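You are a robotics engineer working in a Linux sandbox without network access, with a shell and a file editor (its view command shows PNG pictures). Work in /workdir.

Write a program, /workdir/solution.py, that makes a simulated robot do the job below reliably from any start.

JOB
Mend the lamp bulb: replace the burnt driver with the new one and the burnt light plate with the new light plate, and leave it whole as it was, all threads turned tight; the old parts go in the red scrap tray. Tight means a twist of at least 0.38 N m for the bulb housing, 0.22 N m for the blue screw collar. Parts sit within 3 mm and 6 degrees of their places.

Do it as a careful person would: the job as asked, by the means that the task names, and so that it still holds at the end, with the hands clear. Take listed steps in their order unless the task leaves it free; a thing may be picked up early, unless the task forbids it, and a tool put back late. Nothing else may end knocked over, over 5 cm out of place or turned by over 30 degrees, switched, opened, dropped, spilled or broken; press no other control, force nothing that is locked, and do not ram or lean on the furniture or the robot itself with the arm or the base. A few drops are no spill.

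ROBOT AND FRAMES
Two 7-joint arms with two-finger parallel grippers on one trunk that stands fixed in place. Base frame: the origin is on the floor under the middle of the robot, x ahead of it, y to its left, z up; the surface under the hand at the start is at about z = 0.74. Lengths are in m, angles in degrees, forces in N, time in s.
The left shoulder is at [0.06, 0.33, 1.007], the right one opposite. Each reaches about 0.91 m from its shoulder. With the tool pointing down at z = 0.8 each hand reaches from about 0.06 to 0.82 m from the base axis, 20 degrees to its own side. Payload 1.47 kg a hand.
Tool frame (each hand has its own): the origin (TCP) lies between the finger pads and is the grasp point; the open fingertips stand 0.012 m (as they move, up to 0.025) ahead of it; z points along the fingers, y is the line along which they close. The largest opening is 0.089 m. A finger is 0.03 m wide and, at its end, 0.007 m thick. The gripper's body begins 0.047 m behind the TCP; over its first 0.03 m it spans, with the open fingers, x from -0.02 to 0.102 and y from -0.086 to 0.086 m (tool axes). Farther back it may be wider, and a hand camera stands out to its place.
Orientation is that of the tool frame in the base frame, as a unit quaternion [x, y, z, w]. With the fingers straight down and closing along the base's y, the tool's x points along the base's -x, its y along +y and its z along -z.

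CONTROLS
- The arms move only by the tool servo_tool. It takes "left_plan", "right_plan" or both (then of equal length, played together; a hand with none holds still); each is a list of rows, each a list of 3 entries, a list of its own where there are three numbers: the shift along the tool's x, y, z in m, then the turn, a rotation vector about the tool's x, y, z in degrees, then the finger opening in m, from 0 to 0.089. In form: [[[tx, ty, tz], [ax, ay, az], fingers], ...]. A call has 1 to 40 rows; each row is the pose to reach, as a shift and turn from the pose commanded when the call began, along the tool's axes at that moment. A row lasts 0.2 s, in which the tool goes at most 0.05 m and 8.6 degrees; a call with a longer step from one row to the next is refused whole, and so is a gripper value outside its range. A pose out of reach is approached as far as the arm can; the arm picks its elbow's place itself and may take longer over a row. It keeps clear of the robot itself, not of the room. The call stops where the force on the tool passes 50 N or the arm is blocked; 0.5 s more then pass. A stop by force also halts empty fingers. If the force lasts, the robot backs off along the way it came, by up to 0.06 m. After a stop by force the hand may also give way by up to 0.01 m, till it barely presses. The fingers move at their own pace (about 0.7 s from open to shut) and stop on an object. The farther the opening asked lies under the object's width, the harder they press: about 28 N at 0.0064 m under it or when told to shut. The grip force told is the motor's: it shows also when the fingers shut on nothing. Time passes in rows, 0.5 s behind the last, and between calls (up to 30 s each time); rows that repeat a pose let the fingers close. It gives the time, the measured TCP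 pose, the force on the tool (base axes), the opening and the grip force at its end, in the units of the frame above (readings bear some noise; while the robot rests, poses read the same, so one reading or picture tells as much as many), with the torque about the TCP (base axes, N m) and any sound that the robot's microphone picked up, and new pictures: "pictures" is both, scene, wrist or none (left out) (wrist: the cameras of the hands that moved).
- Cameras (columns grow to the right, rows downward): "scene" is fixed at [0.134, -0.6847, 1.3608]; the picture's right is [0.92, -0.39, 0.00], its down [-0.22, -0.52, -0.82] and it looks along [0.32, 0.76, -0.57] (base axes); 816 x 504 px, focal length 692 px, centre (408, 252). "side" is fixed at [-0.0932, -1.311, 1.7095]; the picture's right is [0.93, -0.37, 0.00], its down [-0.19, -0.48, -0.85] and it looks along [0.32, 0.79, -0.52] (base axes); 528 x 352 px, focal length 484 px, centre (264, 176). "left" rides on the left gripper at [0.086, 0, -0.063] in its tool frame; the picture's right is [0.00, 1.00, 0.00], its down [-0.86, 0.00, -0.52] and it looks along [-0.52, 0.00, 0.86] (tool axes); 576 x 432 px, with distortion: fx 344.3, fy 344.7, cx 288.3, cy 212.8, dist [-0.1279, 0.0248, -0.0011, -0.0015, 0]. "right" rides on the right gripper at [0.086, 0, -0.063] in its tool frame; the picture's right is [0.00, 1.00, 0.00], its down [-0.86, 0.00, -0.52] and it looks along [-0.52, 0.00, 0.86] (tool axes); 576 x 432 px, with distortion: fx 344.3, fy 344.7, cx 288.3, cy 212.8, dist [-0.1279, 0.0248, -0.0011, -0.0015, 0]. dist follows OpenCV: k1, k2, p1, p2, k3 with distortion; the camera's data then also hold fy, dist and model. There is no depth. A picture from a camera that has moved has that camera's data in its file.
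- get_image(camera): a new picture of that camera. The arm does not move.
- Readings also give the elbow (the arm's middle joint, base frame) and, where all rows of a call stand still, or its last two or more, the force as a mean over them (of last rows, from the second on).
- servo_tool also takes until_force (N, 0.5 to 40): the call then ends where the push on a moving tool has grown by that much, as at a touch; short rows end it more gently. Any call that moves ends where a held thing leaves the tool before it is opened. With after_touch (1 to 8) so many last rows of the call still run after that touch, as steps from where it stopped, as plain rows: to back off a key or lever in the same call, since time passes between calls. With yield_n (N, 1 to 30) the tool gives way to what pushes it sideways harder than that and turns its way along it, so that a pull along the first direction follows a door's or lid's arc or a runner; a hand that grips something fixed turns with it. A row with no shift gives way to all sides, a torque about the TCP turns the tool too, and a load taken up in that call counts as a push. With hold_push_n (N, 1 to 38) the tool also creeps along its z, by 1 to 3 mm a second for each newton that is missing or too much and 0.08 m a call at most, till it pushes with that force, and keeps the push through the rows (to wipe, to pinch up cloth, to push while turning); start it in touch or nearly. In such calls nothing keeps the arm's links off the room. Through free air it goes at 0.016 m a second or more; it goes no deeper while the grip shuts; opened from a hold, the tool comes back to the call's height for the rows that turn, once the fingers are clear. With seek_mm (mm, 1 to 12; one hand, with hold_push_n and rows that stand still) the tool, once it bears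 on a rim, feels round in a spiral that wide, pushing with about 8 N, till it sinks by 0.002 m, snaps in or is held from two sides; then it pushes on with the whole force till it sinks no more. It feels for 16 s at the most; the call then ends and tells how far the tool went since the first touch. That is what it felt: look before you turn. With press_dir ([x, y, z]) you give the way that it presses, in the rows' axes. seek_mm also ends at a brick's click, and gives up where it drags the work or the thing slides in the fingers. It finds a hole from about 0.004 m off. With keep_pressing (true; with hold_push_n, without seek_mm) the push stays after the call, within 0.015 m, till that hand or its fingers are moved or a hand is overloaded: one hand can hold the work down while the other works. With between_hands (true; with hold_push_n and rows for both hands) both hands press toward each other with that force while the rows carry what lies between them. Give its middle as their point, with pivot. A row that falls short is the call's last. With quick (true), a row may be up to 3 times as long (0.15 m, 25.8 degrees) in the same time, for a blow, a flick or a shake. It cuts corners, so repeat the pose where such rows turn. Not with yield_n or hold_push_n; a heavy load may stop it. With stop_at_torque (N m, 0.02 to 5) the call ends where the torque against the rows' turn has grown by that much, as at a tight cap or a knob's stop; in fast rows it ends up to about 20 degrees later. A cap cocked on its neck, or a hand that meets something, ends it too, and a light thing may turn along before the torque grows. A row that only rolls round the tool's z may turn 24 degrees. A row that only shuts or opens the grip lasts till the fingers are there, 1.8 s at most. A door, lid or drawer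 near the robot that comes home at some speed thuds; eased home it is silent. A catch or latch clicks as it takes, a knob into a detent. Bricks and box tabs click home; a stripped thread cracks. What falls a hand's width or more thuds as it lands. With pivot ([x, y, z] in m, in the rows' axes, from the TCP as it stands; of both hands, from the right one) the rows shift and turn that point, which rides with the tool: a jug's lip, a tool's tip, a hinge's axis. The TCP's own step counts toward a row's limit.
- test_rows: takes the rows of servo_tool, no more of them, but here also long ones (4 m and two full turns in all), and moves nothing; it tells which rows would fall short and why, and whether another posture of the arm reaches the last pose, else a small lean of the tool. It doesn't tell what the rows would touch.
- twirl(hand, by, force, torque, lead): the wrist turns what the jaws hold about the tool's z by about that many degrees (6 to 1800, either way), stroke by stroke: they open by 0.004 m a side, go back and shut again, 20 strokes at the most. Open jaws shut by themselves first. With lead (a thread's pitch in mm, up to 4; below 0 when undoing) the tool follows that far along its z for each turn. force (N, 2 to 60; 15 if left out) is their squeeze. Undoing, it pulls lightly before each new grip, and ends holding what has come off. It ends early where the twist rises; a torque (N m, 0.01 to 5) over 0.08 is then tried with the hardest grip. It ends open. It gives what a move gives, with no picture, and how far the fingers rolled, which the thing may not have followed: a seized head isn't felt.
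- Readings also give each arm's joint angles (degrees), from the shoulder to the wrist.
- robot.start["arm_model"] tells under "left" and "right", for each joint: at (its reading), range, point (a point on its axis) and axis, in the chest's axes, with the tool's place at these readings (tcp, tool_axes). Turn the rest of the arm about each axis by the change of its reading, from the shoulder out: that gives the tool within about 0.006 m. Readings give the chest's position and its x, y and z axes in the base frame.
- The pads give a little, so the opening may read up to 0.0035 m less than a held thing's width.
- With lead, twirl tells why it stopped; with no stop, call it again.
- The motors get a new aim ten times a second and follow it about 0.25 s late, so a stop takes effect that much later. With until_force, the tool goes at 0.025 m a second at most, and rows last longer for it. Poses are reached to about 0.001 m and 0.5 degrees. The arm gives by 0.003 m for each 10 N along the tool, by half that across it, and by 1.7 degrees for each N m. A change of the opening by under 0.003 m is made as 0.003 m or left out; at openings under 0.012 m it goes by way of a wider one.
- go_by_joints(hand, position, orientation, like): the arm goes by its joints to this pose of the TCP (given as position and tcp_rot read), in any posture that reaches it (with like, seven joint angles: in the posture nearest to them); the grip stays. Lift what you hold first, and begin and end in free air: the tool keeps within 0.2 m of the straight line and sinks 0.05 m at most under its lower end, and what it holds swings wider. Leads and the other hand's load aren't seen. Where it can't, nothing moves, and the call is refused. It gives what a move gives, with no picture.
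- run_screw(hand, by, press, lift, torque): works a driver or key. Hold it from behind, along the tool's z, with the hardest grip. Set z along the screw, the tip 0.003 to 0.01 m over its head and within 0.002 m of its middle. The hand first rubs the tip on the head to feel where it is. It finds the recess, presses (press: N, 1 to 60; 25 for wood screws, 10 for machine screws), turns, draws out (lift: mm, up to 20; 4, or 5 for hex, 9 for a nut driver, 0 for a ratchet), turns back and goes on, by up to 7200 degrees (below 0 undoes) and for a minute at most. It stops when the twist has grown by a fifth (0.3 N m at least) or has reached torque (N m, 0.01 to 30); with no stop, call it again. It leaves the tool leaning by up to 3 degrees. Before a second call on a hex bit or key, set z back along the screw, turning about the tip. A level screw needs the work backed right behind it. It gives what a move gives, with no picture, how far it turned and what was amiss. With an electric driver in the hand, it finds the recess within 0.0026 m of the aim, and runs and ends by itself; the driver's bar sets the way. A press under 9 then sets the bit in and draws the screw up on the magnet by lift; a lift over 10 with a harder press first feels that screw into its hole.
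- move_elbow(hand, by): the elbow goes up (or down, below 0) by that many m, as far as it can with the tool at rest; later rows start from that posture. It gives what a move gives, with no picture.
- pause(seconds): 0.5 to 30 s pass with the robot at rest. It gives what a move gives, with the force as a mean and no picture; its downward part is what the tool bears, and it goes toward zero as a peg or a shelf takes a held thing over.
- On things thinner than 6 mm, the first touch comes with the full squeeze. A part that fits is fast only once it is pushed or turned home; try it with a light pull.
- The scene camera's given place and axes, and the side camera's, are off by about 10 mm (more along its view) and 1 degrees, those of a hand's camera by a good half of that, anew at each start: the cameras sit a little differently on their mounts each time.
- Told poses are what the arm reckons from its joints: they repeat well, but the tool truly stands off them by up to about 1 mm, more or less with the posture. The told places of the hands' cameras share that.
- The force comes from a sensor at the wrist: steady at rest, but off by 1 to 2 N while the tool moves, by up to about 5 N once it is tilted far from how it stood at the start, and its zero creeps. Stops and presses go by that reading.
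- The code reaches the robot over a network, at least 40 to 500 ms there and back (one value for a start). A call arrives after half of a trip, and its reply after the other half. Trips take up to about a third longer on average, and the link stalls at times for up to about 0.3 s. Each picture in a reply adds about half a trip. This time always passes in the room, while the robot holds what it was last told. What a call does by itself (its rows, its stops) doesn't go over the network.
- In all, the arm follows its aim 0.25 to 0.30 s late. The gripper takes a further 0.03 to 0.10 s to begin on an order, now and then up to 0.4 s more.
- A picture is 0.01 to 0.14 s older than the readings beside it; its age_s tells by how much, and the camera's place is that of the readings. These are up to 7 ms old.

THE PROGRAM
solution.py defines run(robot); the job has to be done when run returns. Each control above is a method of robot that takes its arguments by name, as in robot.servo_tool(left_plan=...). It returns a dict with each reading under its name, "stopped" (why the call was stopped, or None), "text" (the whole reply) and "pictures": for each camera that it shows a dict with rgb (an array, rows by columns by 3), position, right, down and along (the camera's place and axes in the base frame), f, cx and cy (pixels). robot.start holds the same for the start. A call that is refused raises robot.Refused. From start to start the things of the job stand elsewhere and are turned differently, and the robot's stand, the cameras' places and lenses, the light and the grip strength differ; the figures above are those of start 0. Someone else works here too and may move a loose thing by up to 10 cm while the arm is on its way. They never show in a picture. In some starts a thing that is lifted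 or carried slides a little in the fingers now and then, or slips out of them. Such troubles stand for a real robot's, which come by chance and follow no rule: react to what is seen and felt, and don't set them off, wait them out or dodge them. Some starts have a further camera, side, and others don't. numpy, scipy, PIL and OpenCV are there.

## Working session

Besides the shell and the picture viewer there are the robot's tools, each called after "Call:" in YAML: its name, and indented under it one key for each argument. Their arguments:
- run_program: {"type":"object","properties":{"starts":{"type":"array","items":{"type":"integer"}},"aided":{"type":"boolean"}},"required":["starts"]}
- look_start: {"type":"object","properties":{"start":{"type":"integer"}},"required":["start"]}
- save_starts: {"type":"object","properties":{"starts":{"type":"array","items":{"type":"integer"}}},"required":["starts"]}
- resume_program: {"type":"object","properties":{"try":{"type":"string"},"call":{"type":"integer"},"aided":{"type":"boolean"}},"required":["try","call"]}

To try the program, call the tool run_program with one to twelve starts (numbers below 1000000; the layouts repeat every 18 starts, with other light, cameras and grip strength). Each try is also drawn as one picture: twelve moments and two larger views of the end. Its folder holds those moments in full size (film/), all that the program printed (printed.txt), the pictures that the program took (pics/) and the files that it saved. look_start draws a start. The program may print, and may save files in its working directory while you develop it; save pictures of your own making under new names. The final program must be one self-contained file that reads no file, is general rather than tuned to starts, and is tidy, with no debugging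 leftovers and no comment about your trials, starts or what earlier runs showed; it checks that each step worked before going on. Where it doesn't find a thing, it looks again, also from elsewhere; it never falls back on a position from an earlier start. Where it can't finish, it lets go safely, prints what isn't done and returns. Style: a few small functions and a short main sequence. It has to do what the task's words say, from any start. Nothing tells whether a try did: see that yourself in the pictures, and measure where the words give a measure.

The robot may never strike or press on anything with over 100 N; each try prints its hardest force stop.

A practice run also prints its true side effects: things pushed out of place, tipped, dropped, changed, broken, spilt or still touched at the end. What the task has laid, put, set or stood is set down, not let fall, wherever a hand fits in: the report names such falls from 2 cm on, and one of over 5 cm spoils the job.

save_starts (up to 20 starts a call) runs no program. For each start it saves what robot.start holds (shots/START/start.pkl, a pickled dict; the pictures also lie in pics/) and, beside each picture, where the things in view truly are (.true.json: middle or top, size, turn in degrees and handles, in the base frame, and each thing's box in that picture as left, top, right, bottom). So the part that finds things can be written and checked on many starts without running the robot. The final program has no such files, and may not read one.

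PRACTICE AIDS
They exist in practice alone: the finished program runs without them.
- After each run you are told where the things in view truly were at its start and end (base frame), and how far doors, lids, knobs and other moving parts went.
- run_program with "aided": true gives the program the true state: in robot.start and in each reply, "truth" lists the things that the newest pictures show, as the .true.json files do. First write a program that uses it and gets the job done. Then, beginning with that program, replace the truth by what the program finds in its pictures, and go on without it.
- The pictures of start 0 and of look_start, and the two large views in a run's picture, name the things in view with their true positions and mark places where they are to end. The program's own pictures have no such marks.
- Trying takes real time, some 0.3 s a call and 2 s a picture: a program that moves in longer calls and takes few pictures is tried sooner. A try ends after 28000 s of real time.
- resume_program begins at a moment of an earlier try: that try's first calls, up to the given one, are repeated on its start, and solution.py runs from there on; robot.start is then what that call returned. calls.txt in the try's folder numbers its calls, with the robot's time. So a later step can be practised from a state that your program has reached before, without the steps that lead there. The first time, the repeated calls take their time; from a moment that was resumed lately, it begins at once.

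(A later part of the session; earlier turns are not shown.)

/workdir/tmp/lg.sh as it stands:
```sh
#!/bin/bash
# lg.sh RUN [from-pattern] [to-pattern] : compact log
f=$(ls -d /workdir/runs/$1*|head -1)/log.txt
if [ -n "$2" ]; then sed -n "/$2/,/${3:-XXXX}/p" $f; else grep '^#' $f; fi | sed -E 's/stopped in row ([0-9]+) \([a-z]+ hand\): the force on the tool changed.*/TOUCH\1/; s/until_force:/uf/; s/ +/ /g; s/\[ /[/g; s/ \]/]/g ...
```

View /workdir/tmp/a.png

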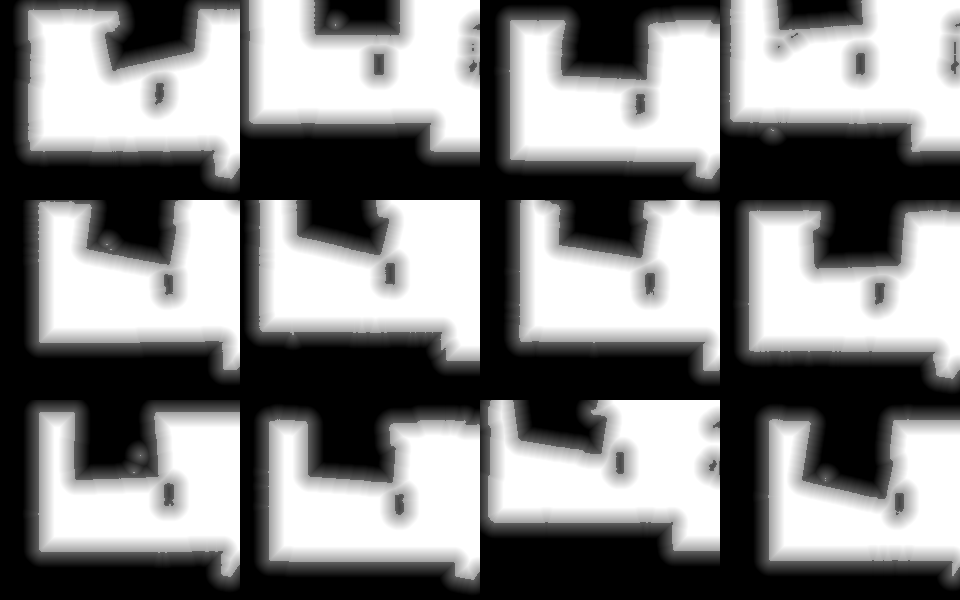

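Call:
run_program:
  starts: [19,20,21,22,23,27,28,29,31,32,33,34]
  aided: true

```text
start 19: the program ran to its end; ended at 639 s after 325 calls; force stops 0; side effects: none; picture: runs/019_start19/film.png
truly, at the start (base frame, m): new driver middle [0.467, 0.024, 0.765], turned -158.0 degrees; new light plate middle [0.669, -0.201, 0.747], turned -87.0 degrees; bulb housing middle [0.645, 0.07, 0.798], turned -90.0 degrees; blue screw collar middle [0.645, 0.07, 0.842], turned -90.0 degrees; white diffuser middle [0.645, 0.07, 0.877], turned -90.0 degrees; bulb scrap top [0.524, 0.248, 0.744], turned -112.0 degrees; red scrap tray middle [0.524, 0.248, 0.754], turned -112.0 degrees
truly, at the end (base frame, m): new driver middle [0.645, 0.07, 0.817], turned -89.0 degrees; new light plate middle [0.645, 0.07, 0.854], turned 20.0 degrees; bulb housing middle [0.645, 0.07, 0.798], turned -90.0 degrees; blue screw collar middle [0.645, 0.07, 0.842], turned 165.0 degrees; white diffuser middle [0.645, 0.07, 0.877], turned 66.0 degrees; burnt driver middle [0.514, 0.22, 0.769], turned -105.0 degrees; burnt light plate middle [0.533, 0.273, 0.751], turned -30.0 degrees; bulb scrap top [0.524, 0.248, 0.744], turned -112.0 degrees
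The bulb is mended.

start 20: the program ran to its end; ended at 614 s after 322 calls; force stops 0; side effects: none; picture: runs/019_start20/film.png
truly, at the start (base frame, m): new driver middle [0.44, -0.205, 0.765], turned 116.0 degrees; new light plate middle [0.614, -0.293, 0.747], turned 22.0 degrees; bulb housing middle [0.545, -0.03, 0.798], turned -90.0 degrees; blue screw collar middle [0.545, -0.03, 0.842], turned -90.0 degrees; white diffuser middle [0.545, -0.03, 0.877], turned -90.0 degrees; bulb scrap top [0.608, 0.239, 0.744], turned -91.0 degrees; red scrap tray middle [0.608, 0.239, 0.754], turned -91.0 degrees
truly, at the end (base frame, m): new driver middle [0.545, -0.03, 0.817], turned -90.0 degrees; new light plate middle [0.546, -0.03, 0.854], turned 117.0 degrees; bulb housing middle [0.545, -0.03, 0.798], turned -90.0 degrees; blue screw collar middle [0.545, -0.03, 0.842], turned -118.0 degrees; white diffuser middle [0.545, -0.03, 0.877], turned -37.0 degrees; burnt driver middle [0.611, 0.266, 0.769], turned -90.0 degrees; burnt light plate middle [0.606, 0.214, 0.751], turned -46.0 degrees; bulb scrap top [0.608, 0.239, 0.744], turned -91.0 degrees; long reflector rod middle [0.555, -0.66, 0.753], turned -89.0 degrees
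The bulb is mended.

start 21: the program ran to its end; ended at 567 s after 322 calls; force stops 0; side effects: none; picture: runs/019_start21/film.png
truly, at the start (base frame, m): new driver middle [0.563, -0.116, 0.765], turned 44.0 degrees; new light plate middle [0.419, -0.155, 0.747], turned 141.0 degrees; bulb housing middle [0.495, -0.03, 0.798], turned -90.0 degrees; blue screw collar middle [0.495, -0.03, 0.842], turned -90.0 degrees; white diffuser middle [0.495, -0.03, 0.877], turned -90.0 degrees; bulb scrap top [0.491, 0.236, 0.744], turned -103.0 degrees; red scrap tray middle [0.491, 0.236, 0.754], turned -103.0 degrees; leaflet middle [0.78, -0.147, 0.873], turned -77.0 degrees
truly, at the end (base frame, m): new driver middle [0.495, -0.029, 0.817], turned -89.0 degrees; new light plate middle [0.494, -0.03, 0.854], turned -97.0 degrees; bulb housing middle [0.495, -0.03, 0.798], turned -90.0 degrees; blue screw collar middle [0.495, -0.03, 0.842], turned 10.0 degrees; white diffuser middle [0.495, -0.03, 0.877], turned 5.0 degrees; burnt driver middle [0.485, 0.205, 0.769], turned -105.0 degrees; burnt light plate middle [0.497, 0.266, 0.751], turned -45.0 degrees; bulb scrap top [0.491, 0.236, 0.744], turned -103.0 degrees; long reflector rod middle [0.505, -0.66, 0.753], turned -89.0 degrees; folded dipole middle [0.505, -0.732, 0.76], turned -90.0 degrees
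The bulb is mended.

start 22: the program ran to its end; ended at 655 s after 339 calls; force stops 0; side effects: none; picture: runs/019_start22/film.png
truly, at the start (base frame, m): new driver middle [0.637, -0.21, 0.765], turned 44.0 degrees; new light plate middle [0.761, 0.078, 0.747], turned 148.0 degrees; bulb housing middle [0.645, 0.07, 0.798], turned -90.0 degrees; blue screw collar middle [0.645, 0.07, 0.842], turned -90.0 degrees; white diffuser middle [0.645, 0.07, 0.877], turned -90.0 degrees; bulb scrap top [0.559, 0.242, 0.744], turned -88.0 degrees; red scrap tray middle [0.559, 0.242, 0.754], turned -88.0 degrees
truly, at the end (base frame, m): new driver middle [0.645, 0.07, 0.817], turned -90.0 degrees; new light plate middle [0.645, 0.07, 0.854], turned 135.0 degrees; bulb housing middle [0.645, 0.07, 0.798], turned -90.0 degrees; blue screw collar middle [0.645, 0.07, 0.842], turned -31.0 degrees; white diffuser middle [0.645, 0.07, 0.877], turned -24.0 degrees; burnt driver middle [0.56, 0.272, 0.769], turned -90.0 degrees; burnt light plate middle [0.557, 0.21, 0.751], turned -46.0 degrees; bulb scrap top [0.559, 0.242, 0.744], turned -88.0 degrees
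The bulb is mended.

start 23: the program ran to its end; ended at 780 s after 456 calls; force stops 0; side effects: none; picture: runs/019_start23/film.png
truly, at the start (base frame, m): new driver middle [0.389, -0.235, 0.747], turned -71.0 degrees; new light plate middle [0.494, 0.057, 0.747], turned -33.0 degrees; bulb housing middle [0.445, -0.03, 0.798], turned -90.0 degrees; blue screw collar middle [0.445, -0.03, 0.842], turned -90.0 degrees; white diffuser middle [0.445, -0.03, 0.877], turned -90.0 degrees; bulb scrap top [0.486, 0.259, 0.744], turned -57.0 degrees; red scrap tray middle [0.486, 0.259, 0.754], turned -57.0 degrees; leaflet middle [0.702, -0.024, 0.873], turned -93.0 degrees
truly, at the end (base frame, m): new driver middle [0.445, -0.03, 0.817], turned -90.0 degrees; new light plate middle [0.446, -0.03, 0.854], turned -92.0 degrees; bulb housing middle [0.445, -0.03, 0.798], turned -90.0 degrees; blue screw collar middle [0.445, -0.03, 0.842], turned -22.0 degrees; white diffuser middle [0.445, -0.03, 0.877], turned 86.0 degrees; burnt driver middle [0.46, 0.295, 0.769], turned -30.0 degrees; burnt light plate middle [0.507, 0.233, 0.751], turned -45.0 degrees; bulb scrap top [0.486, 0.259, 0.744], turned -57.0 degrees; long reflector rod middle [0.455, -0.66, 0.753], turned -89.0 degrees; folded dipole middle [0.455, -0.732, 0.76], turned -90.0 degrees
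the diffuser is not where it was
the left hand did not get to [ 0.45 -0.03  0.93]
the diffuser is not where it was
The bulb is mended.

start 27: the program ran to its end; ended at 644 s after 315 calls; force stops 0; side effects: none; picture: runs/019_start27/film.png
truly, at the start (base frame, m): new driver middle [0.516, 0.019, 0.765], turned 122.0 degrees; new light plate middle [0.416, -0.13, 0.747], turned -22.0 degrees; bulb housing middle [0.545, -0.08, 0.798], turned -90.0 degrees; blue screw collar middle [0.545, -0.08, 0.842], turned -90.0 degrees; white diffuser middle [0.545, -0.08, 0.877], turned -90.0 degrees; bulb scrap top [0.521, 0.152, 0.744], turned -114.0 degrees; red scrap tray middle [0.521, 0.152, 0.754], turned -114.0 degrees; leaflet middle [0.832, -0.015, 0.873], turned -99.0 degrees
truly, at the end (base frame, m): new driver middle [0.545, -0.08, 0.817], turned -90.0 degrees; new light plate middle [0.545, -0.08, 0.854], turned 58.0 degrees; bulb housing middle [0.545, -0.08, 0.798], turned -90.0 degrees; blue screw collar middle [0.545, -0.08, 0.842], turned -84.0 degrees; white diffuser middle [0.545, -0.08, 0.877], turned 38.0 degrees; burnt driver middle [0.509, 0.12, 0.769], turned -105.0 degrees; burnt light plate middle [0.532, 0.18, 0.751], turned -45.0 degrees; bulb scrap top [0.521, 0.152, 0.744], turned -114.0 degrees
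The bulb is mended.

start 28: the program ran to its end; ended at 705 s after 322 calls; force stops 0; side effects: none; picture: runs/019_start28/film.png
truly, at the start (base frame, m): new driver middle [0.299, -0.183, 0.765], turned -92.0 degrees; new light plate middle [0.571, -0.301, 0.747], turned 133.0 degrees; bulb housing middle [0.495, -0.03, 0.798], turned -90.0 degrees; blue screw collar middle [0.495, -0.03, 0.842], turned -90.0 degrees; white diffuser middle [0.495, -0.03, 0.877], turned -90.0 degrees; bulb scrap top [0.477, 0.146, 0.744], turned -59.0 degrees; red scrap tray middle [0.477, 0.146, 0.754], turned -59.0 degrees; leaflet middle [0.755, -0.086, 0.873], turned -88.0 degrees
truly, at the end (base frame, m): new driver middle [0.495, -0.029, 0.817], turned -90.0 degrees; new light plate middle [0.496, -0.03, 0.854], turned -76.0 degrees; bulb housing middle [0.495, -0.03, 0.798], turned -90.0 degrees; blue screw collar middle [0.495, -0.03, 0.842], turned -77.0 degrees; white diffuser middle [0.495, -0.03, 0.877], turned 20.0 degrees; burnt driver middle [0.466, 0.173, 0.769], turned -60.0 degrees; burnt light plate middle [0.49, 0.118, 0.751], turned -45.0 degrees; bulb scrap top [0.477, 0.146, 0.744], turned -59.0 degrees; long reflector rod middle [0.505, -0.66, 0.753], turned -89.0 degrees; folded dipole middle [0.505, -0.732, 0.76], turned -90.0 degrees
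The bulb is mended.

start 29: the program ran to its end; ended at 621 s after 321 calls; force stops 0; side effects: none; picture: runs/019_start29/film.png
truly, at the start (base frame, m): new driver middle [0.557, 0.036, 0.765], turned 39.0 degrees; new light plate middle [0.353, -0.132, 0.747], turned 174.0 degrees; bulb housing middle [0.495, -0.08, 0.798], turned -90.0 degrees; blue screw collar middle [0.495, -0.08, 0.842], turned -90.0 degrees; white diffuser middle [0.495, -0.08, 0.877], turned -90.0 degrees; bulb scrap top [0.406, 0.096, 0.744], turned -106.0 degrees; red scrap tray middle [0.406, 0.096, 0.754], turned -106.0 degrees; leaflet middle [0.701, 0.014, 0.873], turned -88.0 degrees
truly, at the end (base frame, m): new driver middle [0.495, -0.08, 0.817], turned -90.0 degrees; new light plate middle [0.496, -0.079, 0.854], turned 141.0 degrees; bulb housing middle [0.495, -0.08, 0.798], turned -90.0 degrees; blue screw collar middle [0.495, -0.08, 0.842], turned -29.0 degrees; white diffuser middle [0.495, -0.08, 0.877], turned 30.0 degrees; burnt driver middle [0.4, 0.072, 0.769], turned 75.0 degrees; burnt light plate middle [0.418, 0.126, 0.751], turned 15.0 degrees; bulb scrap top [0.407, 0.096, 0.744], turned -106.0 degrees; long reflector rod middle [0.505, -0.71, 0.753], turned -89.0 degrees
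The bulb is mended.

start 31: the program ran to its end; ended at 582 s after 324 calls; force stops 0; side effects: none; picture: runs/019_start31/film.png
truly, at the start (base frame, m): new driver middle [0.651, -0.206, 0.765], turned 15.0 degrees; new light plate middle [0.484, -0.098, 0.747], turned 83.0 degrees; bulb housing middle [0.645, 0.07, 0.798], turned -90.0 degrees; blue screw collar middle [0.645, 0.07, 0.842], turned -90.0 degrees; white diffuser middle [0.645, 0.07, 0.877], turned -90.0 degrees; bulb scrap top [0.591, 0.253, 0.744], turned -98.0 degrees; red scrap tray middle [0.591, 0.253, 0.754], turned -98.0 degrees
truly, at the end (base frame, m): new driver middle [0.645, 0.07, 0.817], turned -90.0 degrees; new light plate middle [0.646, 0.069, 0.854], turned 134.0 degrees; bulb housing middle [0.645, 0.07, 0.798], turned -90.0 degrees; blue screw collar middle [0.645, 0.07, 0.842], turned -63.0 degrees; white diffuser middle [0.645, 0.07, 0.877], turned -3.0 degrees; burnt driver middle [0.588, 0.225, 0.769], turned -90.0 degrees; burnt light plate middle [0.594, 0.281, 0.751], turned -29.0 degrees; bulb scrap top [0.591, 0.253, 0.744], turned -98.0 degrees
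The bulb is mended.

start 32: the program ran to its end; ended at 656 s after 331 calls; force stops 0; side effects: none; picture: runs/019_start32/film.png
truly, at the start (base frame, m): new driver middle [0.347, -0.255, 0.765], turned 48.0 degrees; new light plate middle [0.435, -0.233, 0.747], turned 66.0 degrees; bulb housing middle [0.445, -0.13, 0.798], turned -90.0 degrees; blue screw collar middle [0.445, -0.13, 0.842], turned -90.0 degrees; white diffuser middle [0.445, -0.13, 0.877], turned -90.0 degrees; leaflet middle [0.636, -0.042, 0.873], turned -103.0 degrees; red scrap tray middle [0.337, 0.074, 0.754], turned -104.0 degrees; long reflector rod middle [0.455, -0.76, 0.753], turned -89.0 degrees
truly, at the end (base frame, m): new driver middle [0.445, -0.13, 0.817], turned -90.0 degrees; new light plate middle [0.446, -0.131, 0.854], turned -100.0 degrees; bulb housing middle [0.445, -0.13, 0.798], turned -90.0 degrees; blue screw collar middle [0.445, -0.13, 0.842], turned -82.0 degrees; white diffuser middle [0.445, -0.13, 0.877], turned 27.0 degrees; burnt driver middle [0.33, 0.049, 0.769], turned 75.0 degrees; burnt light plate middle [0.343, 0.103, 0.751], turned 30.0 degrees; bulb scrap top [0.337, 0.074, 0.744], turned -104.0 degrees; long reflector rod middle [0.455, -0.76, 0.753], turned -89.0 degrees
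the cooling cup is not where it was
The bulb is mended.

start 33: the program ran to its end; ended at 597 s after 347 calls; force stops 0; side effects: none; picture: runs/019_start33/film.png
truly, at the start (base frame, m): new driver middle [0.457, -0.138, 0.765], turned 78.0 degrees; new light plate middle [0.357, -0.161, 0.747], turned -146.0 degrees; bulb housing middle [0.445, -0.03, 0.798], turned -90.0 degrees; blue screw collar middle [0.445, -0.03, 0.842], turned -90.0 degrees; white diffuser middle [0.445, -0.03, 0.877], turned -90.0 degrees; bulb scrap top [0.448, 0.171, 0.744], turned -69.0 degrees; red scrap tray middle [0.448, 0.171, 0.754], turned -69.0 degrees; leaflet middle [0.706, 0.104, 0.873], turned -98.0 degrees
truly, at the end (base frame, m): new driver middle [0.445, -0.03, 0.817], turned -90.0 degrees; new light plate middle [0.445, -0.03, 0.854], turned -42.0 degrees; bulb housing middle [0.445, -0.03, 0.798], turned -90.0 degrees; blue screw collar middle [0.445, -0.03, 0.842], turned -46.0 degrees; white diffuser middle [0.445, -0.03, 0.877], turned -43.0 degrees; bulb scrap top [0.448, 0.171, 0.744], turned -69.0 degrees; long reflector rod middle [0.455, -0.66, 0.753], turned -89.0 degrees; folded dipole middle [0.455, -0.732, 0.76], turned -90.0 degrees
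the cooling cup is not where it was
The bulb is mended.

start 34: the program ran to its end; ended at 555 s after 322 calls; force stops 0; side effects: none; picture: runs/019_start34/film.png
truly, at the start (base frame, m): new driver middle [0.565, -0.186, 0.765], turned 180.0 degrees; new light plate middle [0.344, -0.201, 0.747], turned -1.0 degrees; bulb housing middle [0.495, -0.08, 0.798], turned -90.0 degrees; blue screw collar middle [0.495, -0.08, 0.842], turned -90.0 degrees; white diffuser middle [0.495, -0.08, 0.877], turned -90.0 degrees; bulb scrap top [0.406, 0.173, 0.744], turned -95.0 degrees; red scrap tray middle [0.406, 0.173, 0.754], turned -95.0 degrees; leaflet middle [0.728, -0.012, 0.873], turned -85.0 degrees
truly, at the end (base frame, m): new driver middle [0.495, -0.079, 0.817], turned -90.0 degrees; new light plate middle [0.495, -0.08, 0.854], turned 91.0 degrees; bulb housing middle [0.495, -0.08, 0.798], turned -90.0 degrees; blue screw collar middle [0.495, -0.08, 0.842], turned 10.0 degrees; white diffuser middle [0.495, -0.08, 0.877], turned -14.0 degrees; bulb scrap top [0.406, 0.173, 0.744], turned -95.0 degrees; long reflector rod middle [0.505, -0.71, 0.753], turned -89.0 degrees
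The bulb is mended.
```

```bash
cd /workdir; W=200 tmp/lg.sh 019_start23 "step snap_on" | head -90
```

```text
# ==== step snap_on diffuser @06:03
# pick diffuser (.0300 90 0) 
281 L t500 n6 [.2793 -.0391 .9296] y-180.5 l-.2 F[.7,-.1,-.7] T[.01,.09,.01] o.0887 g0 
282 L t501 n4 [.2795 -.0391 .8352] y-180.0 l-.1 F[.4,-.3,-.6] T[.04,.06,.01] o.0887 g0 
 T white diffuser c[.346,-.069,.764] yaw -90.0 tilt 0 z[.74,.788]
283 L t502 n2 [.2794 -.039 .8352] y-180.1 l-.2 F[.5,-.2,-.5] T[.03,.08,.01] o.0887 g0 
284 image left
# spot diffuser ([.3418 -.0685] 0 0 0 .9000 .9000) 
# at Pose(at=array([.3403,-.0688,.74]),yaw=.0,tip=0,roll=0,score=np.float64(.9113977301206544)) 
# RETRY the diffuser is not where it was 
# ==== step snap_on diffuser @06:03
285 L t504 n2 [.2794 -.0391 .8352] y-180.1 l-.2 F[.4,-.2,-.6] T[.03,.07,.01] o.0887 g0 
286 L t505 n4 [.2799 -.0382 .9298] y-180.0 l.2 F[.5,.2,-.7] T[-.03,.08,.0] o.0887 g0 
287 image left
288 image scene
289 L t508 n10 [.2474 .0164 .9953] y-119.3 l-.3 F[.4,.0,-.9] T[.0,.07,.0] o.0887 g0 
290 image left
291 L t510 n8 [.2472 .0166 .9953] y-239.2 l.1 F[.6,-.2,-.8] T[.03,.09,.0] o.0887 g0 
292 image left
293 L t513 n8 [.2468 .0169 .9946] y.6 l.0 F[.3,-.2,-.9] T[.03,.05,.02] o.0887 g0 
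294 image left
# spot diffuser ([.3478 -.0694] 0 0 0 .9600 1.7800) ([.343 -.0725] 0 0 0 .9400 1.7600) 
# at Pose(at=array([.3453,-.0704,.74]),yaw=.0,tip=0,roll=0,score=np.float64(.9190022474375612)) 
# pick diffuser (.0042 330 0) 
295 L t515 n5 [.3458 -.07 .9294] y14.8 l-.1 F[.5,.0,-1.0] T[.0,.07,.0] o.0887 g0 
296 L t516 n4 [.3449 -.0704 .8346] y14.8 l-.1 F[.5,.3,-.8] T[-.04,.08,.0] o.0887 g0 
297 image left
# spot diffuser ([.347 -.0683] 0 0 0 .9700 .9700) 
# at Pose(at=array([.347,-.069,.74]),yaw=.0,tip=0,roll=0,score=np.float64(.9732425692525443)) 
# shift left (.0285 15 0) 
298 L t517 n2 [.347 -.0691 .829] y14.8 l-.1 F[.4,-.3,-.8] T[.04,.06,.0] o.0887 g0 
299 L t518 n2 [.3469 -.0691 .829] y15.3 l-.1 F[.5,-.2,-.9] T[.03,.08,.01] o.0887 g0 
300 L t520 n8 [.347 -.0692 .7993] y15.3 l-.1 F[.5,-.1,-.7] T[.01,.07,.02] o.0887 g0 uf4
301 L t523 n8 [.3471 -.069 .7692] y14.8 l-.1 F[.5,.1,-.9] T[-.02,.08,.01] o.0887 g0 uf4
302 L t524 n2 [.3472 -.0691 .7693] y14.8 l-.1 F[.4,.0,-.8] T[.0,.06,.01] o.0569 g25 
# park [.28 -.04 .74] 149.2645 .0683 .0300 
303 L t526 n6 [.347 -.0691 .9296] y14.8 l-.1 F[.7,-.2,-1.1] T[.03,.1,.0] o.0569 g24 
 T white diffuser c[.346,-.069,.924] yaw -90.0 tilt 0 z[.9,.948]
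304 L t529 n12 [.2795 -.0404 .9301] y89.8 l.2 F[.5,-.1,-1.1] T[.02,.08,.0] o.0569 g25 
 T white diffuser c[.28,-.042,.925] yaw -15.0 tilt 0 z[.901,.949]
305 image left
306 L t531 n5 [.2798 -.0401 .804] y89.8 l.2 F[.4,-.4,-1.0] T[.06,.07,.01] o.0569 g25 
 T white diffuser c[.28,-.041,.799] yaw -15.0 tilt 0 z[.775,.823]
307 L t534 n11 [.2803 -.0402 .7825] y-269.6 l-.1 F[.5,-.2,-.9] T[.02,.08,.01] o.0569 g25 uf3
 T white diffuser c[.281,-.041,.777] yaw -14.0 tilt 0 z[.753,.801]
308 L t536 n11 [.2799 -.0404 .7692] y89.9 l.2 F[.4,-.1,-.3] T[.02,.11,.0] o.0569 g25 uf3 TOUCH9
 T white diffuser c[.28,-.042,.764] yaw -15.0 tilt 0 z[.74,.788]
# set down diffuser -.0001 
309 L t537 n2 [.2801 -.0403 .7691] y89.9 l-.1 F[.8,-.2,-.7] T[.04,.13,.0] o.0868 g0 
310 L t539 n6 [.2803 -.04 .9307] y89.9 l-.1 F[.7,-.4,-1.0] T[.06,.1,.0] o.0868 g0 
311 L t541 n6 [.2807 -.0398 .9299] y-179.7 l.2 F[.6,-.5,-.7] T[.07,.09,.0] o.0868 g0 
312 L t542 n4 [.2794 -.0396 .8351] y-179.8 l.0 F[.5,-.4,-.6] T[.07,.09,.01] o.0868 g0 
313 L t543 n2 [.2795 -.0394 .8353] y-179.8 l.0 F[.6,-.4,-.8] T[.07,.09,.01] o.0868 g0 
314 image left
# spot diffuser ([.2784 -.0418] 0 0 0 .9600 .9600) 
# at Pose(at=array([.2779,-.0418,.74]),yaw=.0,tip=0,roll=0,score=np.float64(.9581574822139154)) 
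315 L t544 n2 [.2784 -.0417 .8286] y-179.8 l.0 F[.6,-.2,-.6] T[.04,.1,.01] o.0868 g0 
316 L t545 n2 [.2784 -.0418 .8287] y-180.3 l-.0 F[.8,-.3,-.6] T[.05,.12,.01] o.0868 g0 
317 L t548 n8 [.2782 -.0414 .7973] y-180.3 l-.0 F[.5,-.4,-.8] T[.06,.08,.0] o.0868 g0 uf4
318 L t550 n7 [.2784 -.0415 .769] y-179.8 l.0 F[.8,-.4,-.7] T[.06,.12,.0] o.0868 g0 uf4
319 L t551 n2 [.2783 -.0414 .7689] y-179.8 l.0 F[.7,-.4,-.5] T[.07,.1,.0] o.0580 g28 
 T white diffuser c[.28,-.041,.764] yaw -15.0 tilt 0 z[.74,.788]
320 L t552 n2 [.2783 -.0414 .7689] y-179.8 l.0 F[.6,-.4,-.7] T[.06,.09,.0] o.0821 g0 
321 L t554 n6 [.2781 -.0415 .7691] y89.7 l.1 F[.6,-.5,-.3] T[.06,.1,.0] o.0821 g0 
322 L t554 n2 [.2779 -.0416 .7691] y89.7 l.1 F[.3,-.2,-.6] T[.02,.08,.01] o.0569 g25 
 T white diffuser c[.278,-.041,.764] yaw -14.0 tilt 0 z[.74,.788]
# offset [-.0001 -.0004 .0001] 
323 L t557 n6 [.2775 -.0421 .9302] y-269.8 l.1 F[.4,-.3,-1.0] T[.04,.06,-.01] o.0569 g25 
 T white diffuser c[.278,-.042,.925] yaw -13.0 tilt 0 z[.901,.949]
324 L t559 n8 [.4452 -.0309 .9296] y-223.0 l.2 F[.6,-.3,-1.1] T[.04,.09,-.01] o.0569 g25 
 T white diffuser c[.445,-.031,.924] yaw 33.0 tilt 0 z[.9,.948]
325 L t560 n2 [.4446 -.0304 .9113] y-223.1 l.2 F[.6,-.4,-.7] T[.05,.09,.01] o.0569 g25 
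 T white diffuser c[.445,-.03,.906] yaw 33.0 tilt 0 z[.882,.93]
326 L t562 n9 [.4445 -.0305 .8937] y-223.1 l.2 F[.6,-.4,-.8] T[.05,.09,.01] o.0569 g25 uf3
 T white diffuser c[.445,-.03,.888] yaw 33.0 tilt 0 z[.864,.912]
327 L t564 n8 [.4449 -.0305 .8835] y-223.1 l.2 F[.5,-.3,-.5] T[.05,.09,.01] o.0569 g25 uf3 TOUCH8
 T white diffuser c[.445,-.03,.878] yaw 33.0 tilt 0 z[.854,.902]
# put in diffuser .0005 [.0001 -.0001 .1185] 
328 L t565 n2 [.4449 -.0304 .8835] y-223.1 l-.2 F[.8,-.3,-.8] T[.03,.12,.0] o.0868 g0 
329 L t567 n3 [.4447 -.0301 .9298] y-223.1 l.1 F[.4,-.5,-.9] T[.06,.07,.0] o.0868 g0 
330 L t568 n2 [.4446 -.0299 .9405] y-223.1 l.1 F[.7,-.5,-1.0] T[.07,.1,.0] o.0868 g0 
331 L t569 n2 [.4449 -.0297 .9416] y-223.1 l.1 F[.5,-.4,-.9] T[.06,.08,.0] o.0104 g0 
332 L t572 n10 [.4451 -.0299 .9275] y-223.1 l.1 F[.4,-.2,-.2] T[.06,.09,.01] o.0104 g0 uf3 TOUCH10
333 L t573 n2 [.4451 -.03 .9274] y-223.1 l.1 F[-.4,.6,3.0] T[.09,.11,.01] o.0104 g0 
334 L t574 n2 [.4452 -.0302 .9274] y-223.1 l.1 F[-1.4,1.8,6.7] T[.14,.17,.0] o.0104 g0 
335 L t575 n2 [.4452 -.0302 .9273] y-223.1 l-.0 F[-1.6,2.0,9.9] T[.14,.18,.01] o.0104 g0 
336 L t576 n2 [.4453 -.0304 .9273] y-223.1 l-.0 F[-3.3,3.6,14.0] T[.22,.25,.01] o.0104 g0 
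 T white diffuser c[.446,-.031,.878] yaw 33.0 tilt 0 z[.854,.902]
337 L t577 n2 [.4453 -.0304 .9274] y-223.1 l-.2 F[-3.9,4.3,17.1] T[.21,.26,.01] o.0104 g1 
 T white diffuser c[.446,-.031,.878] yaw 33.0 tilt 1 z[.854,.902]
```

View /workdir/runs/019_start33/film.png

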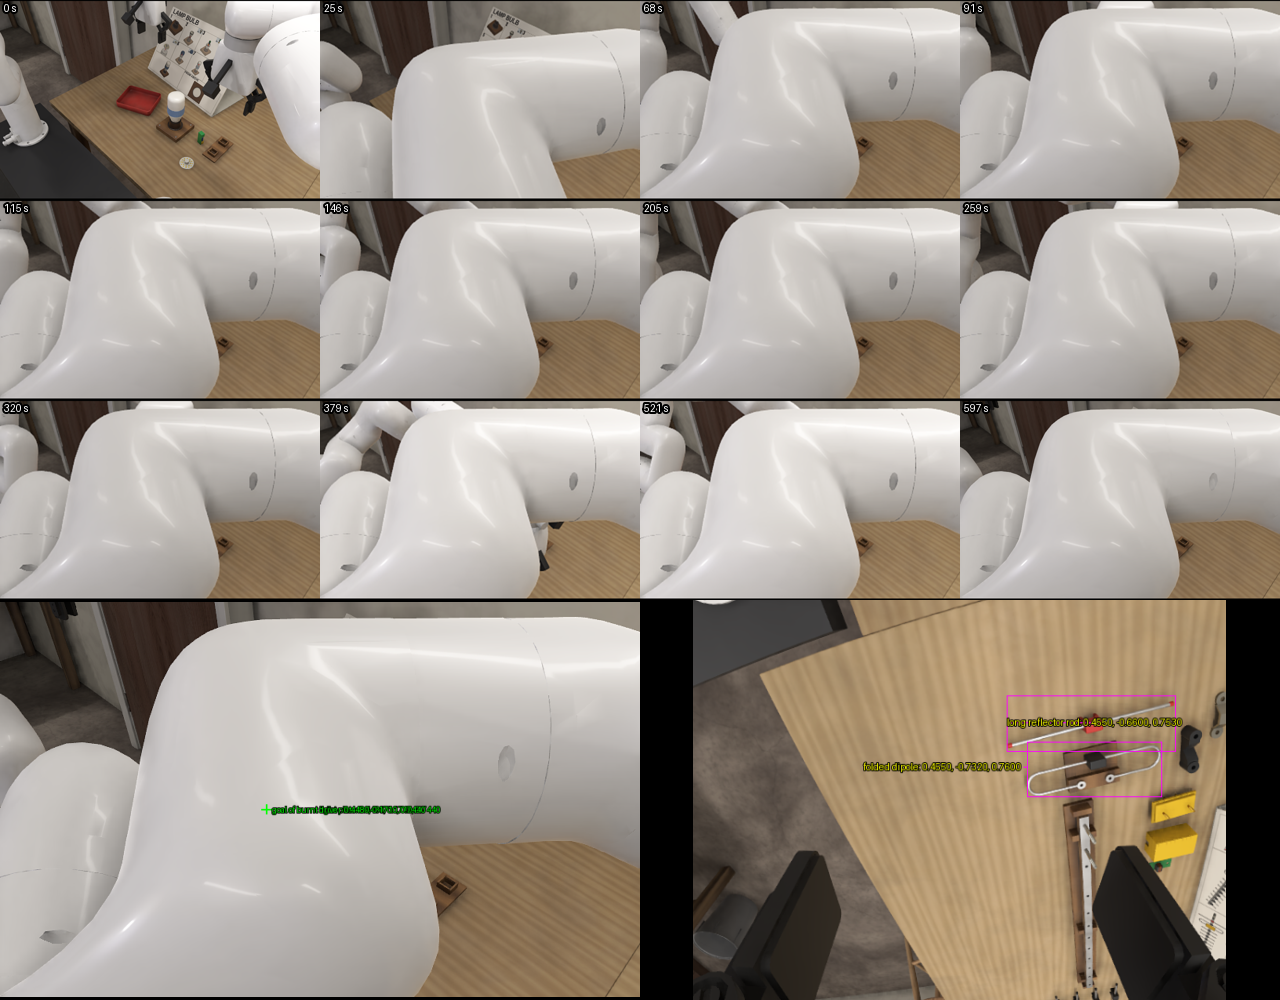

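```bash
cd /workdir; W=260 tmp/lg.sh 019_start23 "^337 L" | head -24; echo; grep -n "RETRY\|==== step\|put in\|set down" runs/019_start23/log.txt | tail -14; for s in 33 34; do grep "T burnt" runs/019_start$s/log.txt | tail -3; done
```

```text
337 L t577 n2 [.4453 -.0304 .9274] y-223.1 l-.2 F[-3.9,4.3,17.1] T[.21,.26,.01] o.0104 g1 
 T white diffuser c[.446,-.031,.878] yaw 33.0 tilt 1 z[.854,.902]
338 L t578 n2 [.4457 -.0311 .9273] y-223.1 l-.2 F[-4.0,4.5,20.3] T[.27,.31,.01] o.0108 g0 
 T white diffuser c[.446,-.031,.878] yaw 33.0 tilt 2 z[.853,.903]
339 L t579 n2 [.446 -.0311 .9269] y-223.1 l.0 F[-3.8,4.8,23.0] T[.27,.33,.01] o.0108 g0 
 T white diffuser c[.446,-.031,.878] yaw 33.0 tilt 2 z[.853,.902]
340 L t580 n2 [.446 -.0312 .9268] y-223.1 l.0 F[-4.9,5.7,25.6] T[.32,.36,.01] o.0108 g1 
341 L t581 n2 [.4456 -.031 .9259] y-223.1 l-.0 F[-7.1,8.3,29.6] T[.31,.33,.01] o.0059 g6 heard: snap
 T white diffuser c[.445,-.03,.877] yaw 33.0 tilt 0 z[.853,.901]
342 L t582 n2 [.4445 -.0308 .9425] y-223.1 l.2 F[.4,-.4,-1.1] T[.04,.08,.0] o.0101 g0 stopped in row 2 (left hand): the held thing left the tool; the commanded pose is now the measured one
# RETRY the left hand did not get to [.45 -.03 .93] 
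# ==== step snap_on diffuser @06:08
343 L t584 n2 [.4445 -.0307 .9426] y-223.1 l.1 F[.5,-.3,-.9] T[.03,.08,.01] o.0140 g0 
344 L t585 n2 [.4445 -.0307 .9426] y-223.1 l.1 F[.5,-.1,-.9] T[.01,.08,.01] o.0887 g0 
345 image left
346 image scene
347 L t589 n17 [.3865 .024 .9949] y-103.2 l-.0 F[.4,-.4,-1.0] T[.05,.07,.0] o.0887 g0 
348 image left
349 L t592 n7 [.3865 .0236 .9951] y-223.1 l-.0 F[.5,-.4,-.7] T[.05,.08,.0] o.0887 g0 
350 image left
351 L t594 n8 [.3866 .0237 .9949] y16.6 l-.1 F[.5,-.3,-.8] T[.04,.07,.0] o.0887 g0 
352 image left
# spot diffuser ([.6108 -.0574] 0 0 0 .6500 1.0000) 
# at Pose(at=array([.6098,-.0564,.74]),yaw=.0,tip=0,roll=0,score=np.float64(.6485911749069643)) 

372:# put in new light plate 0.0004 [ 0.0006 -0.0002  0.1114] 
375:# ==== step screw_on collar @05:55
405:# put in collar -0.0003 [-0.     -0.0001  0.0927] 
453:# ==== step snap_on diffuser @06:03
462:# RETRY the diffuser is not where it was 
463:# ==== step snap_on diffuser @06:03
500:# set down diffuser -0.0001 
530:# put in diffuser 0.0005 [ 0.0001 -0.0001  0.1185] 
551:# RETRY the left hand did not get to [ 0.45 -0.03  0.93] 
552:# ==== step snap_on diffuser @06:08
570:# RETRY the diffuser is not where it was 
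571:# ==== step snap_on diffuser @06:08
646:# set down diffuser -0.0002 
676:# put in diffuser 0.0031 [-0.0003 -0.0002  0.1211] 
      T burnt driver c[0.439, 0.198, 0.783] yaw -75.0 tilt 0 z[0.758, 0.808]
      T burnt driver c[0.44, 0.198, 0.769] yaw -75.0 tilt 0 z[0.744, 0.794]
      T burnt driver c[0.439, 0.198, 0.769] yaw -75.0 tilt 0 z[0.744, 0.794]
      T burnt driver c[0.412, 0.203, 0.783] yaw -90.0 tilt 1 z[0.758, 0.808]
      T burnt driver c[0.412, 0.203, 0.769] yaw -90.0 tilt 1 z[0.744, 0.794]
      T burnt driver c[0.412, 0.203, 0.769] yaw -90.0 tilt 0 z[0.744, 0.794]
```

```bash
cd /workdir; for s in 19 20 21 22 27 28 29 31 32 33 34; do echo "== $s: $(grep -h '^# put in\|^# after seek\|^# collar height' runs/019_start$s/log.txt | sed -E 's/# //; s/\[.*//; s/put in //; s/0\./\./g' | tr '\n' ' ')"; grep -h "heard: snap" runs/019_start$s/log.txt | cut -c1-140; done
```

```text
== 19: new driver .0007  cooling cup .0002  new light plate -.0003  collar .0001  collar height .0001  diffuser .0001  
318 L t625  n2 [0.6445 0.0699 0.9249] y-203.8 l0.2 F[-10.6, 2.5, 28.7] T[-0.04, 0.36, -0.02] o0.0092 g0 j[39, 80, -19]  heard: snap
== 20: new driver .0131  after seek .0007  cooling cup .0008  new light plate .0008  collar .0001  collar height .0000  diffuser .0005  
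315 L t602  n2 [ 0.5455 -0.0296  0.9254] y-216.8 l-0.0 F[-6.2, 9.1, 29.8] T[0.39, 0.31, -0.08] o0.0095 g1 j[-35, 73, 20]  heard: snap
== 21: new driver -.0003  cooling cup .0000  new light plate .0048  after seek .0015  collar .0002  collar height .0001  diffuser .0001  
316 L t557  n2 [ 0.4958 -0.0287  0.9262] y-219.5 l0.1 F[-7.7, 4.3, 23.8] T[-0.01, 0.3, -0.01] o0.0088 g0 j[60, 87, -35]  heard: snap
== 22: new driver .0005  cooling cup .0006  new light plate .0000  collar .0007  collar height .0001  diffuser .0006  
332 L t643  n2 [0.646  0.0695 0.926 ] y-204.2 l0.0 F[-8.8, 6.6, 29.5] T[0.26, 0.27, 0.02] o0.0095 g1 j[-36, 78, 18]  heard: snap
== 27: new driver .0000  cooling cup .0003  new light plate .0003  collar -.0005  collar height .0001  diffuser -.0012  
309 L t632  n2 [ 0.5455 -0.0799  0.926 ] y-220.2 l0.1 F[-6.6, 7.1, 24.3] T[0.27, 0.31, -0.01] o0.0103 g0 j[-22, 73, 12]  heard: snap
== 28: new driver .0002  cooling cup .0006  new light plate .0000  collar .0001  collar height .0000  diffuser -.0002  
315 L t691  n2 [ 0.4955 -0.0308  0.926 ] y-219.8 l0.0 F[-11.1, 3.0, 32.5] T[0.04, 0.37, 0.02] o0.0096 g2 j[54, 82, -32]  heard: snap
== 29: new driver .0005  cooling cup .0000  new light plate .0003  collar .0003  collar height .0000  diffuser .0006  
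315 R t610  n2 [ 0.4967 -0.0801  0.9269] y-150.2 l-0.1 F[-6.1, -5.2, 24.1] T[-0.16, 0.3, 0.0] o0.0096 g0 j[-1, 58, 1]  heard: snap
== 31: new driver .0003  cooling cup .0004  new light plate .0000  collar .0006  collar height .0001  diffuser .0005  
317 L t571  n2 [0.6451 0.0692 0.9267] y-204.1 l-0.2 F[-9.3, 6.3, 27.6] T[0.24, 0.33, 0.03] o0.0092 g0 j[-28, 75, 14]  heard: snap
== 32: new driver -.0003  cooling cup -.0002  new light plate .0043  after seek .0002  collar .0003  collar height .0001  diffuser .0007  
325 R t644  n2 [ 0.4448 -0.1298  0.9261] y-152.7 l-0.2 F[-5.9, -4.4, 32.1] T[-0.08, 0.23, -0.02] o0.0108 g0 j[-72, 105, 51]  heard: snap
== 33: new driver -.0004  cooling cup .0007  new light plate .0004  collar .0000  collar height .0000  diffuser .0006  
341 L t586  n2 [ 0.4457 -0.0301  0.9262] y-223.1 l0.1 F[-5.1, 3.3, 16.1] T[0.06, 0.21, -0.02] o0.0092 g0 j[19, 62, -13]  heard: snap
== 34: new driver .0005  cooling cup -.0003  new light plate .0003  collar .0000  collar height .0001  diffuser .0005  
315 L t544  n2 [ 0.4946 -0.0799  0.9261] y-223.6 l0.1 F[-9.1, 4.6, 28.8] T[0.12, 0.33, -0.03] o0.0108 g1 j[53, 83, -30]  heard: snap
```

```bash
cd /workdir; sed -n '570,720p' runs/019_start23/log.txt | sed -E 's/ +/ /g; s/([^0-9])0\./\1./g; s/ j\[[^]]*\]//; s/, /,/g' | grep -v "image\|   at" | cut -c1-190 | awk '/^#/ || NR>80' | head -90
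```

```text
# RETRY the diffuser is not where it was 
# ==== step snap_on diffuser @06:08
# spot diffuser 
# spot diffuser 
# spot diffuser 
# spot diffuser 
# spot diffuser 
# park [ .28 -.04 .74] 149.2645 .0683 .0300 
# set down diffuser -.0002 
# pick diffuser (.0300 90 0) 
# spot diffuser ([ .2785 -.0396] 0 0 0 .9500 .9500) 
# at Pose(at=array([ .2782,-.0394,.74 ]),yaw=.0,tip=0,roll=0,score=np.float64(.9587422755361686)) 
# offset [-.0002 -.0003 .0001] 
 T white diffuser c[.445,-.031,.925] yaw 85.0 tilt 0 z[.901,.949]
433 L t730 n2 [ .4446 -.0304 .9124] y-222.9 l.0 F[.2,.0,-.9] T[-.01,.01,.01] o.0563 g25 
 T white diffuser c[.445,-.031,.908] yaw 85.0 tilt 0 z[.883,.932]
434 L t733 n9 [ .445 -.0305 .8948] y-222.9 l.0 F[.4,-.1,-1.1] T[.0,.05,.0] o.0563 g25 until_force:3
 T white diffuser c[.445,-.031,.89] yaw 85.0 tilt 0 z[.866,.914]
435 L t735 n8 [ .4445 -.0305 .8861] y-222.9 l.0 F[.3,.2,-.8] T[-.05,.03,.0] o.0563 g25 until_force:3 stopped in row 7 (left hand): the force on the tool changed by as much as was asked; the 
 T white diffuser c[.445,-.031,.881] yaw 85.0 tilt 0 z[.857,.906]
# put in diffuser .0031 [-.0003 -.0002 .1211] 
436 L t752 n2 [ .443 -.029 .8835] y-223.6 l-1.4 F[13.8,-4.4,2.7] T[-.11,-.18,-.05] o.0563 g24 hold_push_n:6 seek_mm:5 the left tool went since the first touch: [-.0018,.001,.0003]
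 T white diffuser c[.444,-.029,.879] yaw 85.0 tilt 1 z[.854,.903]
# after seek .0005 [-.0012 .001 .1185] 
437 L t754 n2 [ .4349 -.0281 .8783] y-223.6 l.2 F[.2,.0,-.5] T[-.02,.02,.0] o.0860 g0 
 T white diffuser c[.445,-.03,.878] yaw 86.0 tilt 0 z[.854,.902]
438 L t755 n3 [ .4282 -.0267 .9252] y-223.6 l.2 F[.1,.0,-.8] T[-.01,.01,.0] o.0860 g0 
439 L t756 n2 [ .4242 -.0256 .9376] y-223.4 l.2 F[.2,-.1,-.7] T[.0,.02,.0] o.0857 g0 
440 L t758 n2 [ .4242 -.0256 .9377] y-223.4 l.2 F[.2,.0,-.6] T[-.01,.02,.0] o.0104 g0 
441 L t760 n8 [ .4431 -.0305 .9273] y-222.9 l.1 F[.3,.2,.0] T[-.03,.03,.01] o.0104 g0 until_force:3 stopped in row 7 (left hand): the force on the tool changed by as much as was asked; the c
442 L t761 n2 [ .4429 -.03 .9272] y-222.9 l.1 F[-.3,.3,3.0] T[.01,.04,.01] o.0104 g0 
443 L t762 n2 [ .4435 -.0304 .9272] y-222.9 l-.0 F[-1.0,1.1,6.5] T[.01,.05,.01] o.0104 g0 
444 L t763 n2 [ .4436 -.0304 .9271] y-222.9 l-.1 F[-1.8,1.5,9.6] T[.05,.07,.01] o.0104 g0 
 T white diffuser c[.446,-.03,.878] yaw 86.0 tilt 0 z[.854,.902]
445 L t764 n2 [ .4439 -.0305 .9271] y-222.9 l-.1 F[-3.0,2.4,13.3] T[.1,.13,.01] o.0104 g0 
446 L t765 n2 [ .4438 -.0309 .927 ] y-222.8 l.1 F[-3.7,3.8,16.8] T[.11,.2,.02] o.0104 g0 
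447 L t766 n2 [ .444 -.0308 .927 ] y-222.8 l.0 F[-4.5,3.3,20.0] T[.12,.23,.02] o.0104 g0 
 T white diffuser c[.446,-.03,.878] yaw 86.0 tilt 1 z[.854,.902]
448 L t767 n2 [ .4444 -.0313 .9269] y-222.8 l-.1 F[-4.5,3.2,22.6] T[.13,.24,.01] o.0104 g0 
 T white diffuser c[.446,-.031,.878] yaw 86.0 tilt 1 z[.853,.903]
449 L t768 n2 [ .4444 -.0316 .9268] y-222.8 l-.0 F[-5.5,5.0,25.2] T[.22,.27,.0] o.0104 g0 
 T white diffuser c[.446,-.031,.878] yaw 86.0 tilt 2 z[.852,.903]
450 L t770 n2 [ .4437 -.0304 .9259] y-223.1 l-.1 F[-8.6,6.5,29.7] T[.28,.34,.1] o.0108 g1 heard: snap
 T white diffuser c[.445,-.03,.877] yaw 86.0 tilt 1 z[.853,.901]
451 L t770 n2 [ .4423 -.0291 .9431] y-223.1 l.4 F[.3,.0,-.5] T[-.01,.02,.0] o.0104 g0 
 T white diffuser c[.445,-.03,.877] yaw 86.0 tilt 0 z[.853,.901]
452 R t772 n2 [ .2899 -.5599 1.1006] y-105.1 l.2 F[.6,-.1,-.2] T[.0,.08,-.01] o.0887 g0 
453 L t772 n2 [ .4424 -.029 .9431] y-223.1 l.4 F[.3,.1,-.6] T[-.02,.04,.0] o.0144 g0 
454 L t774 n5 [.4039 .0075 1.0936] y-223.1 l-.1 F[.3,-.2,-.6] T[.01,.04,-.01] o.0144 g0 
455 L t778 n16 [.289 .56 1.0962] y-254.9 l-.1 F[.2,.0,-.7] T[-.03,.01,.0] o.0144 g0 
456 L t780 move_elbow n0 [.2894 .5592 1.096 ] y-254.9 l.1 F[.2,-.3,-.5] T[.02,.02,.0] o.0144 g0 by:.2000 left hand out of reach,approached as far as the arm can: row 1
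```

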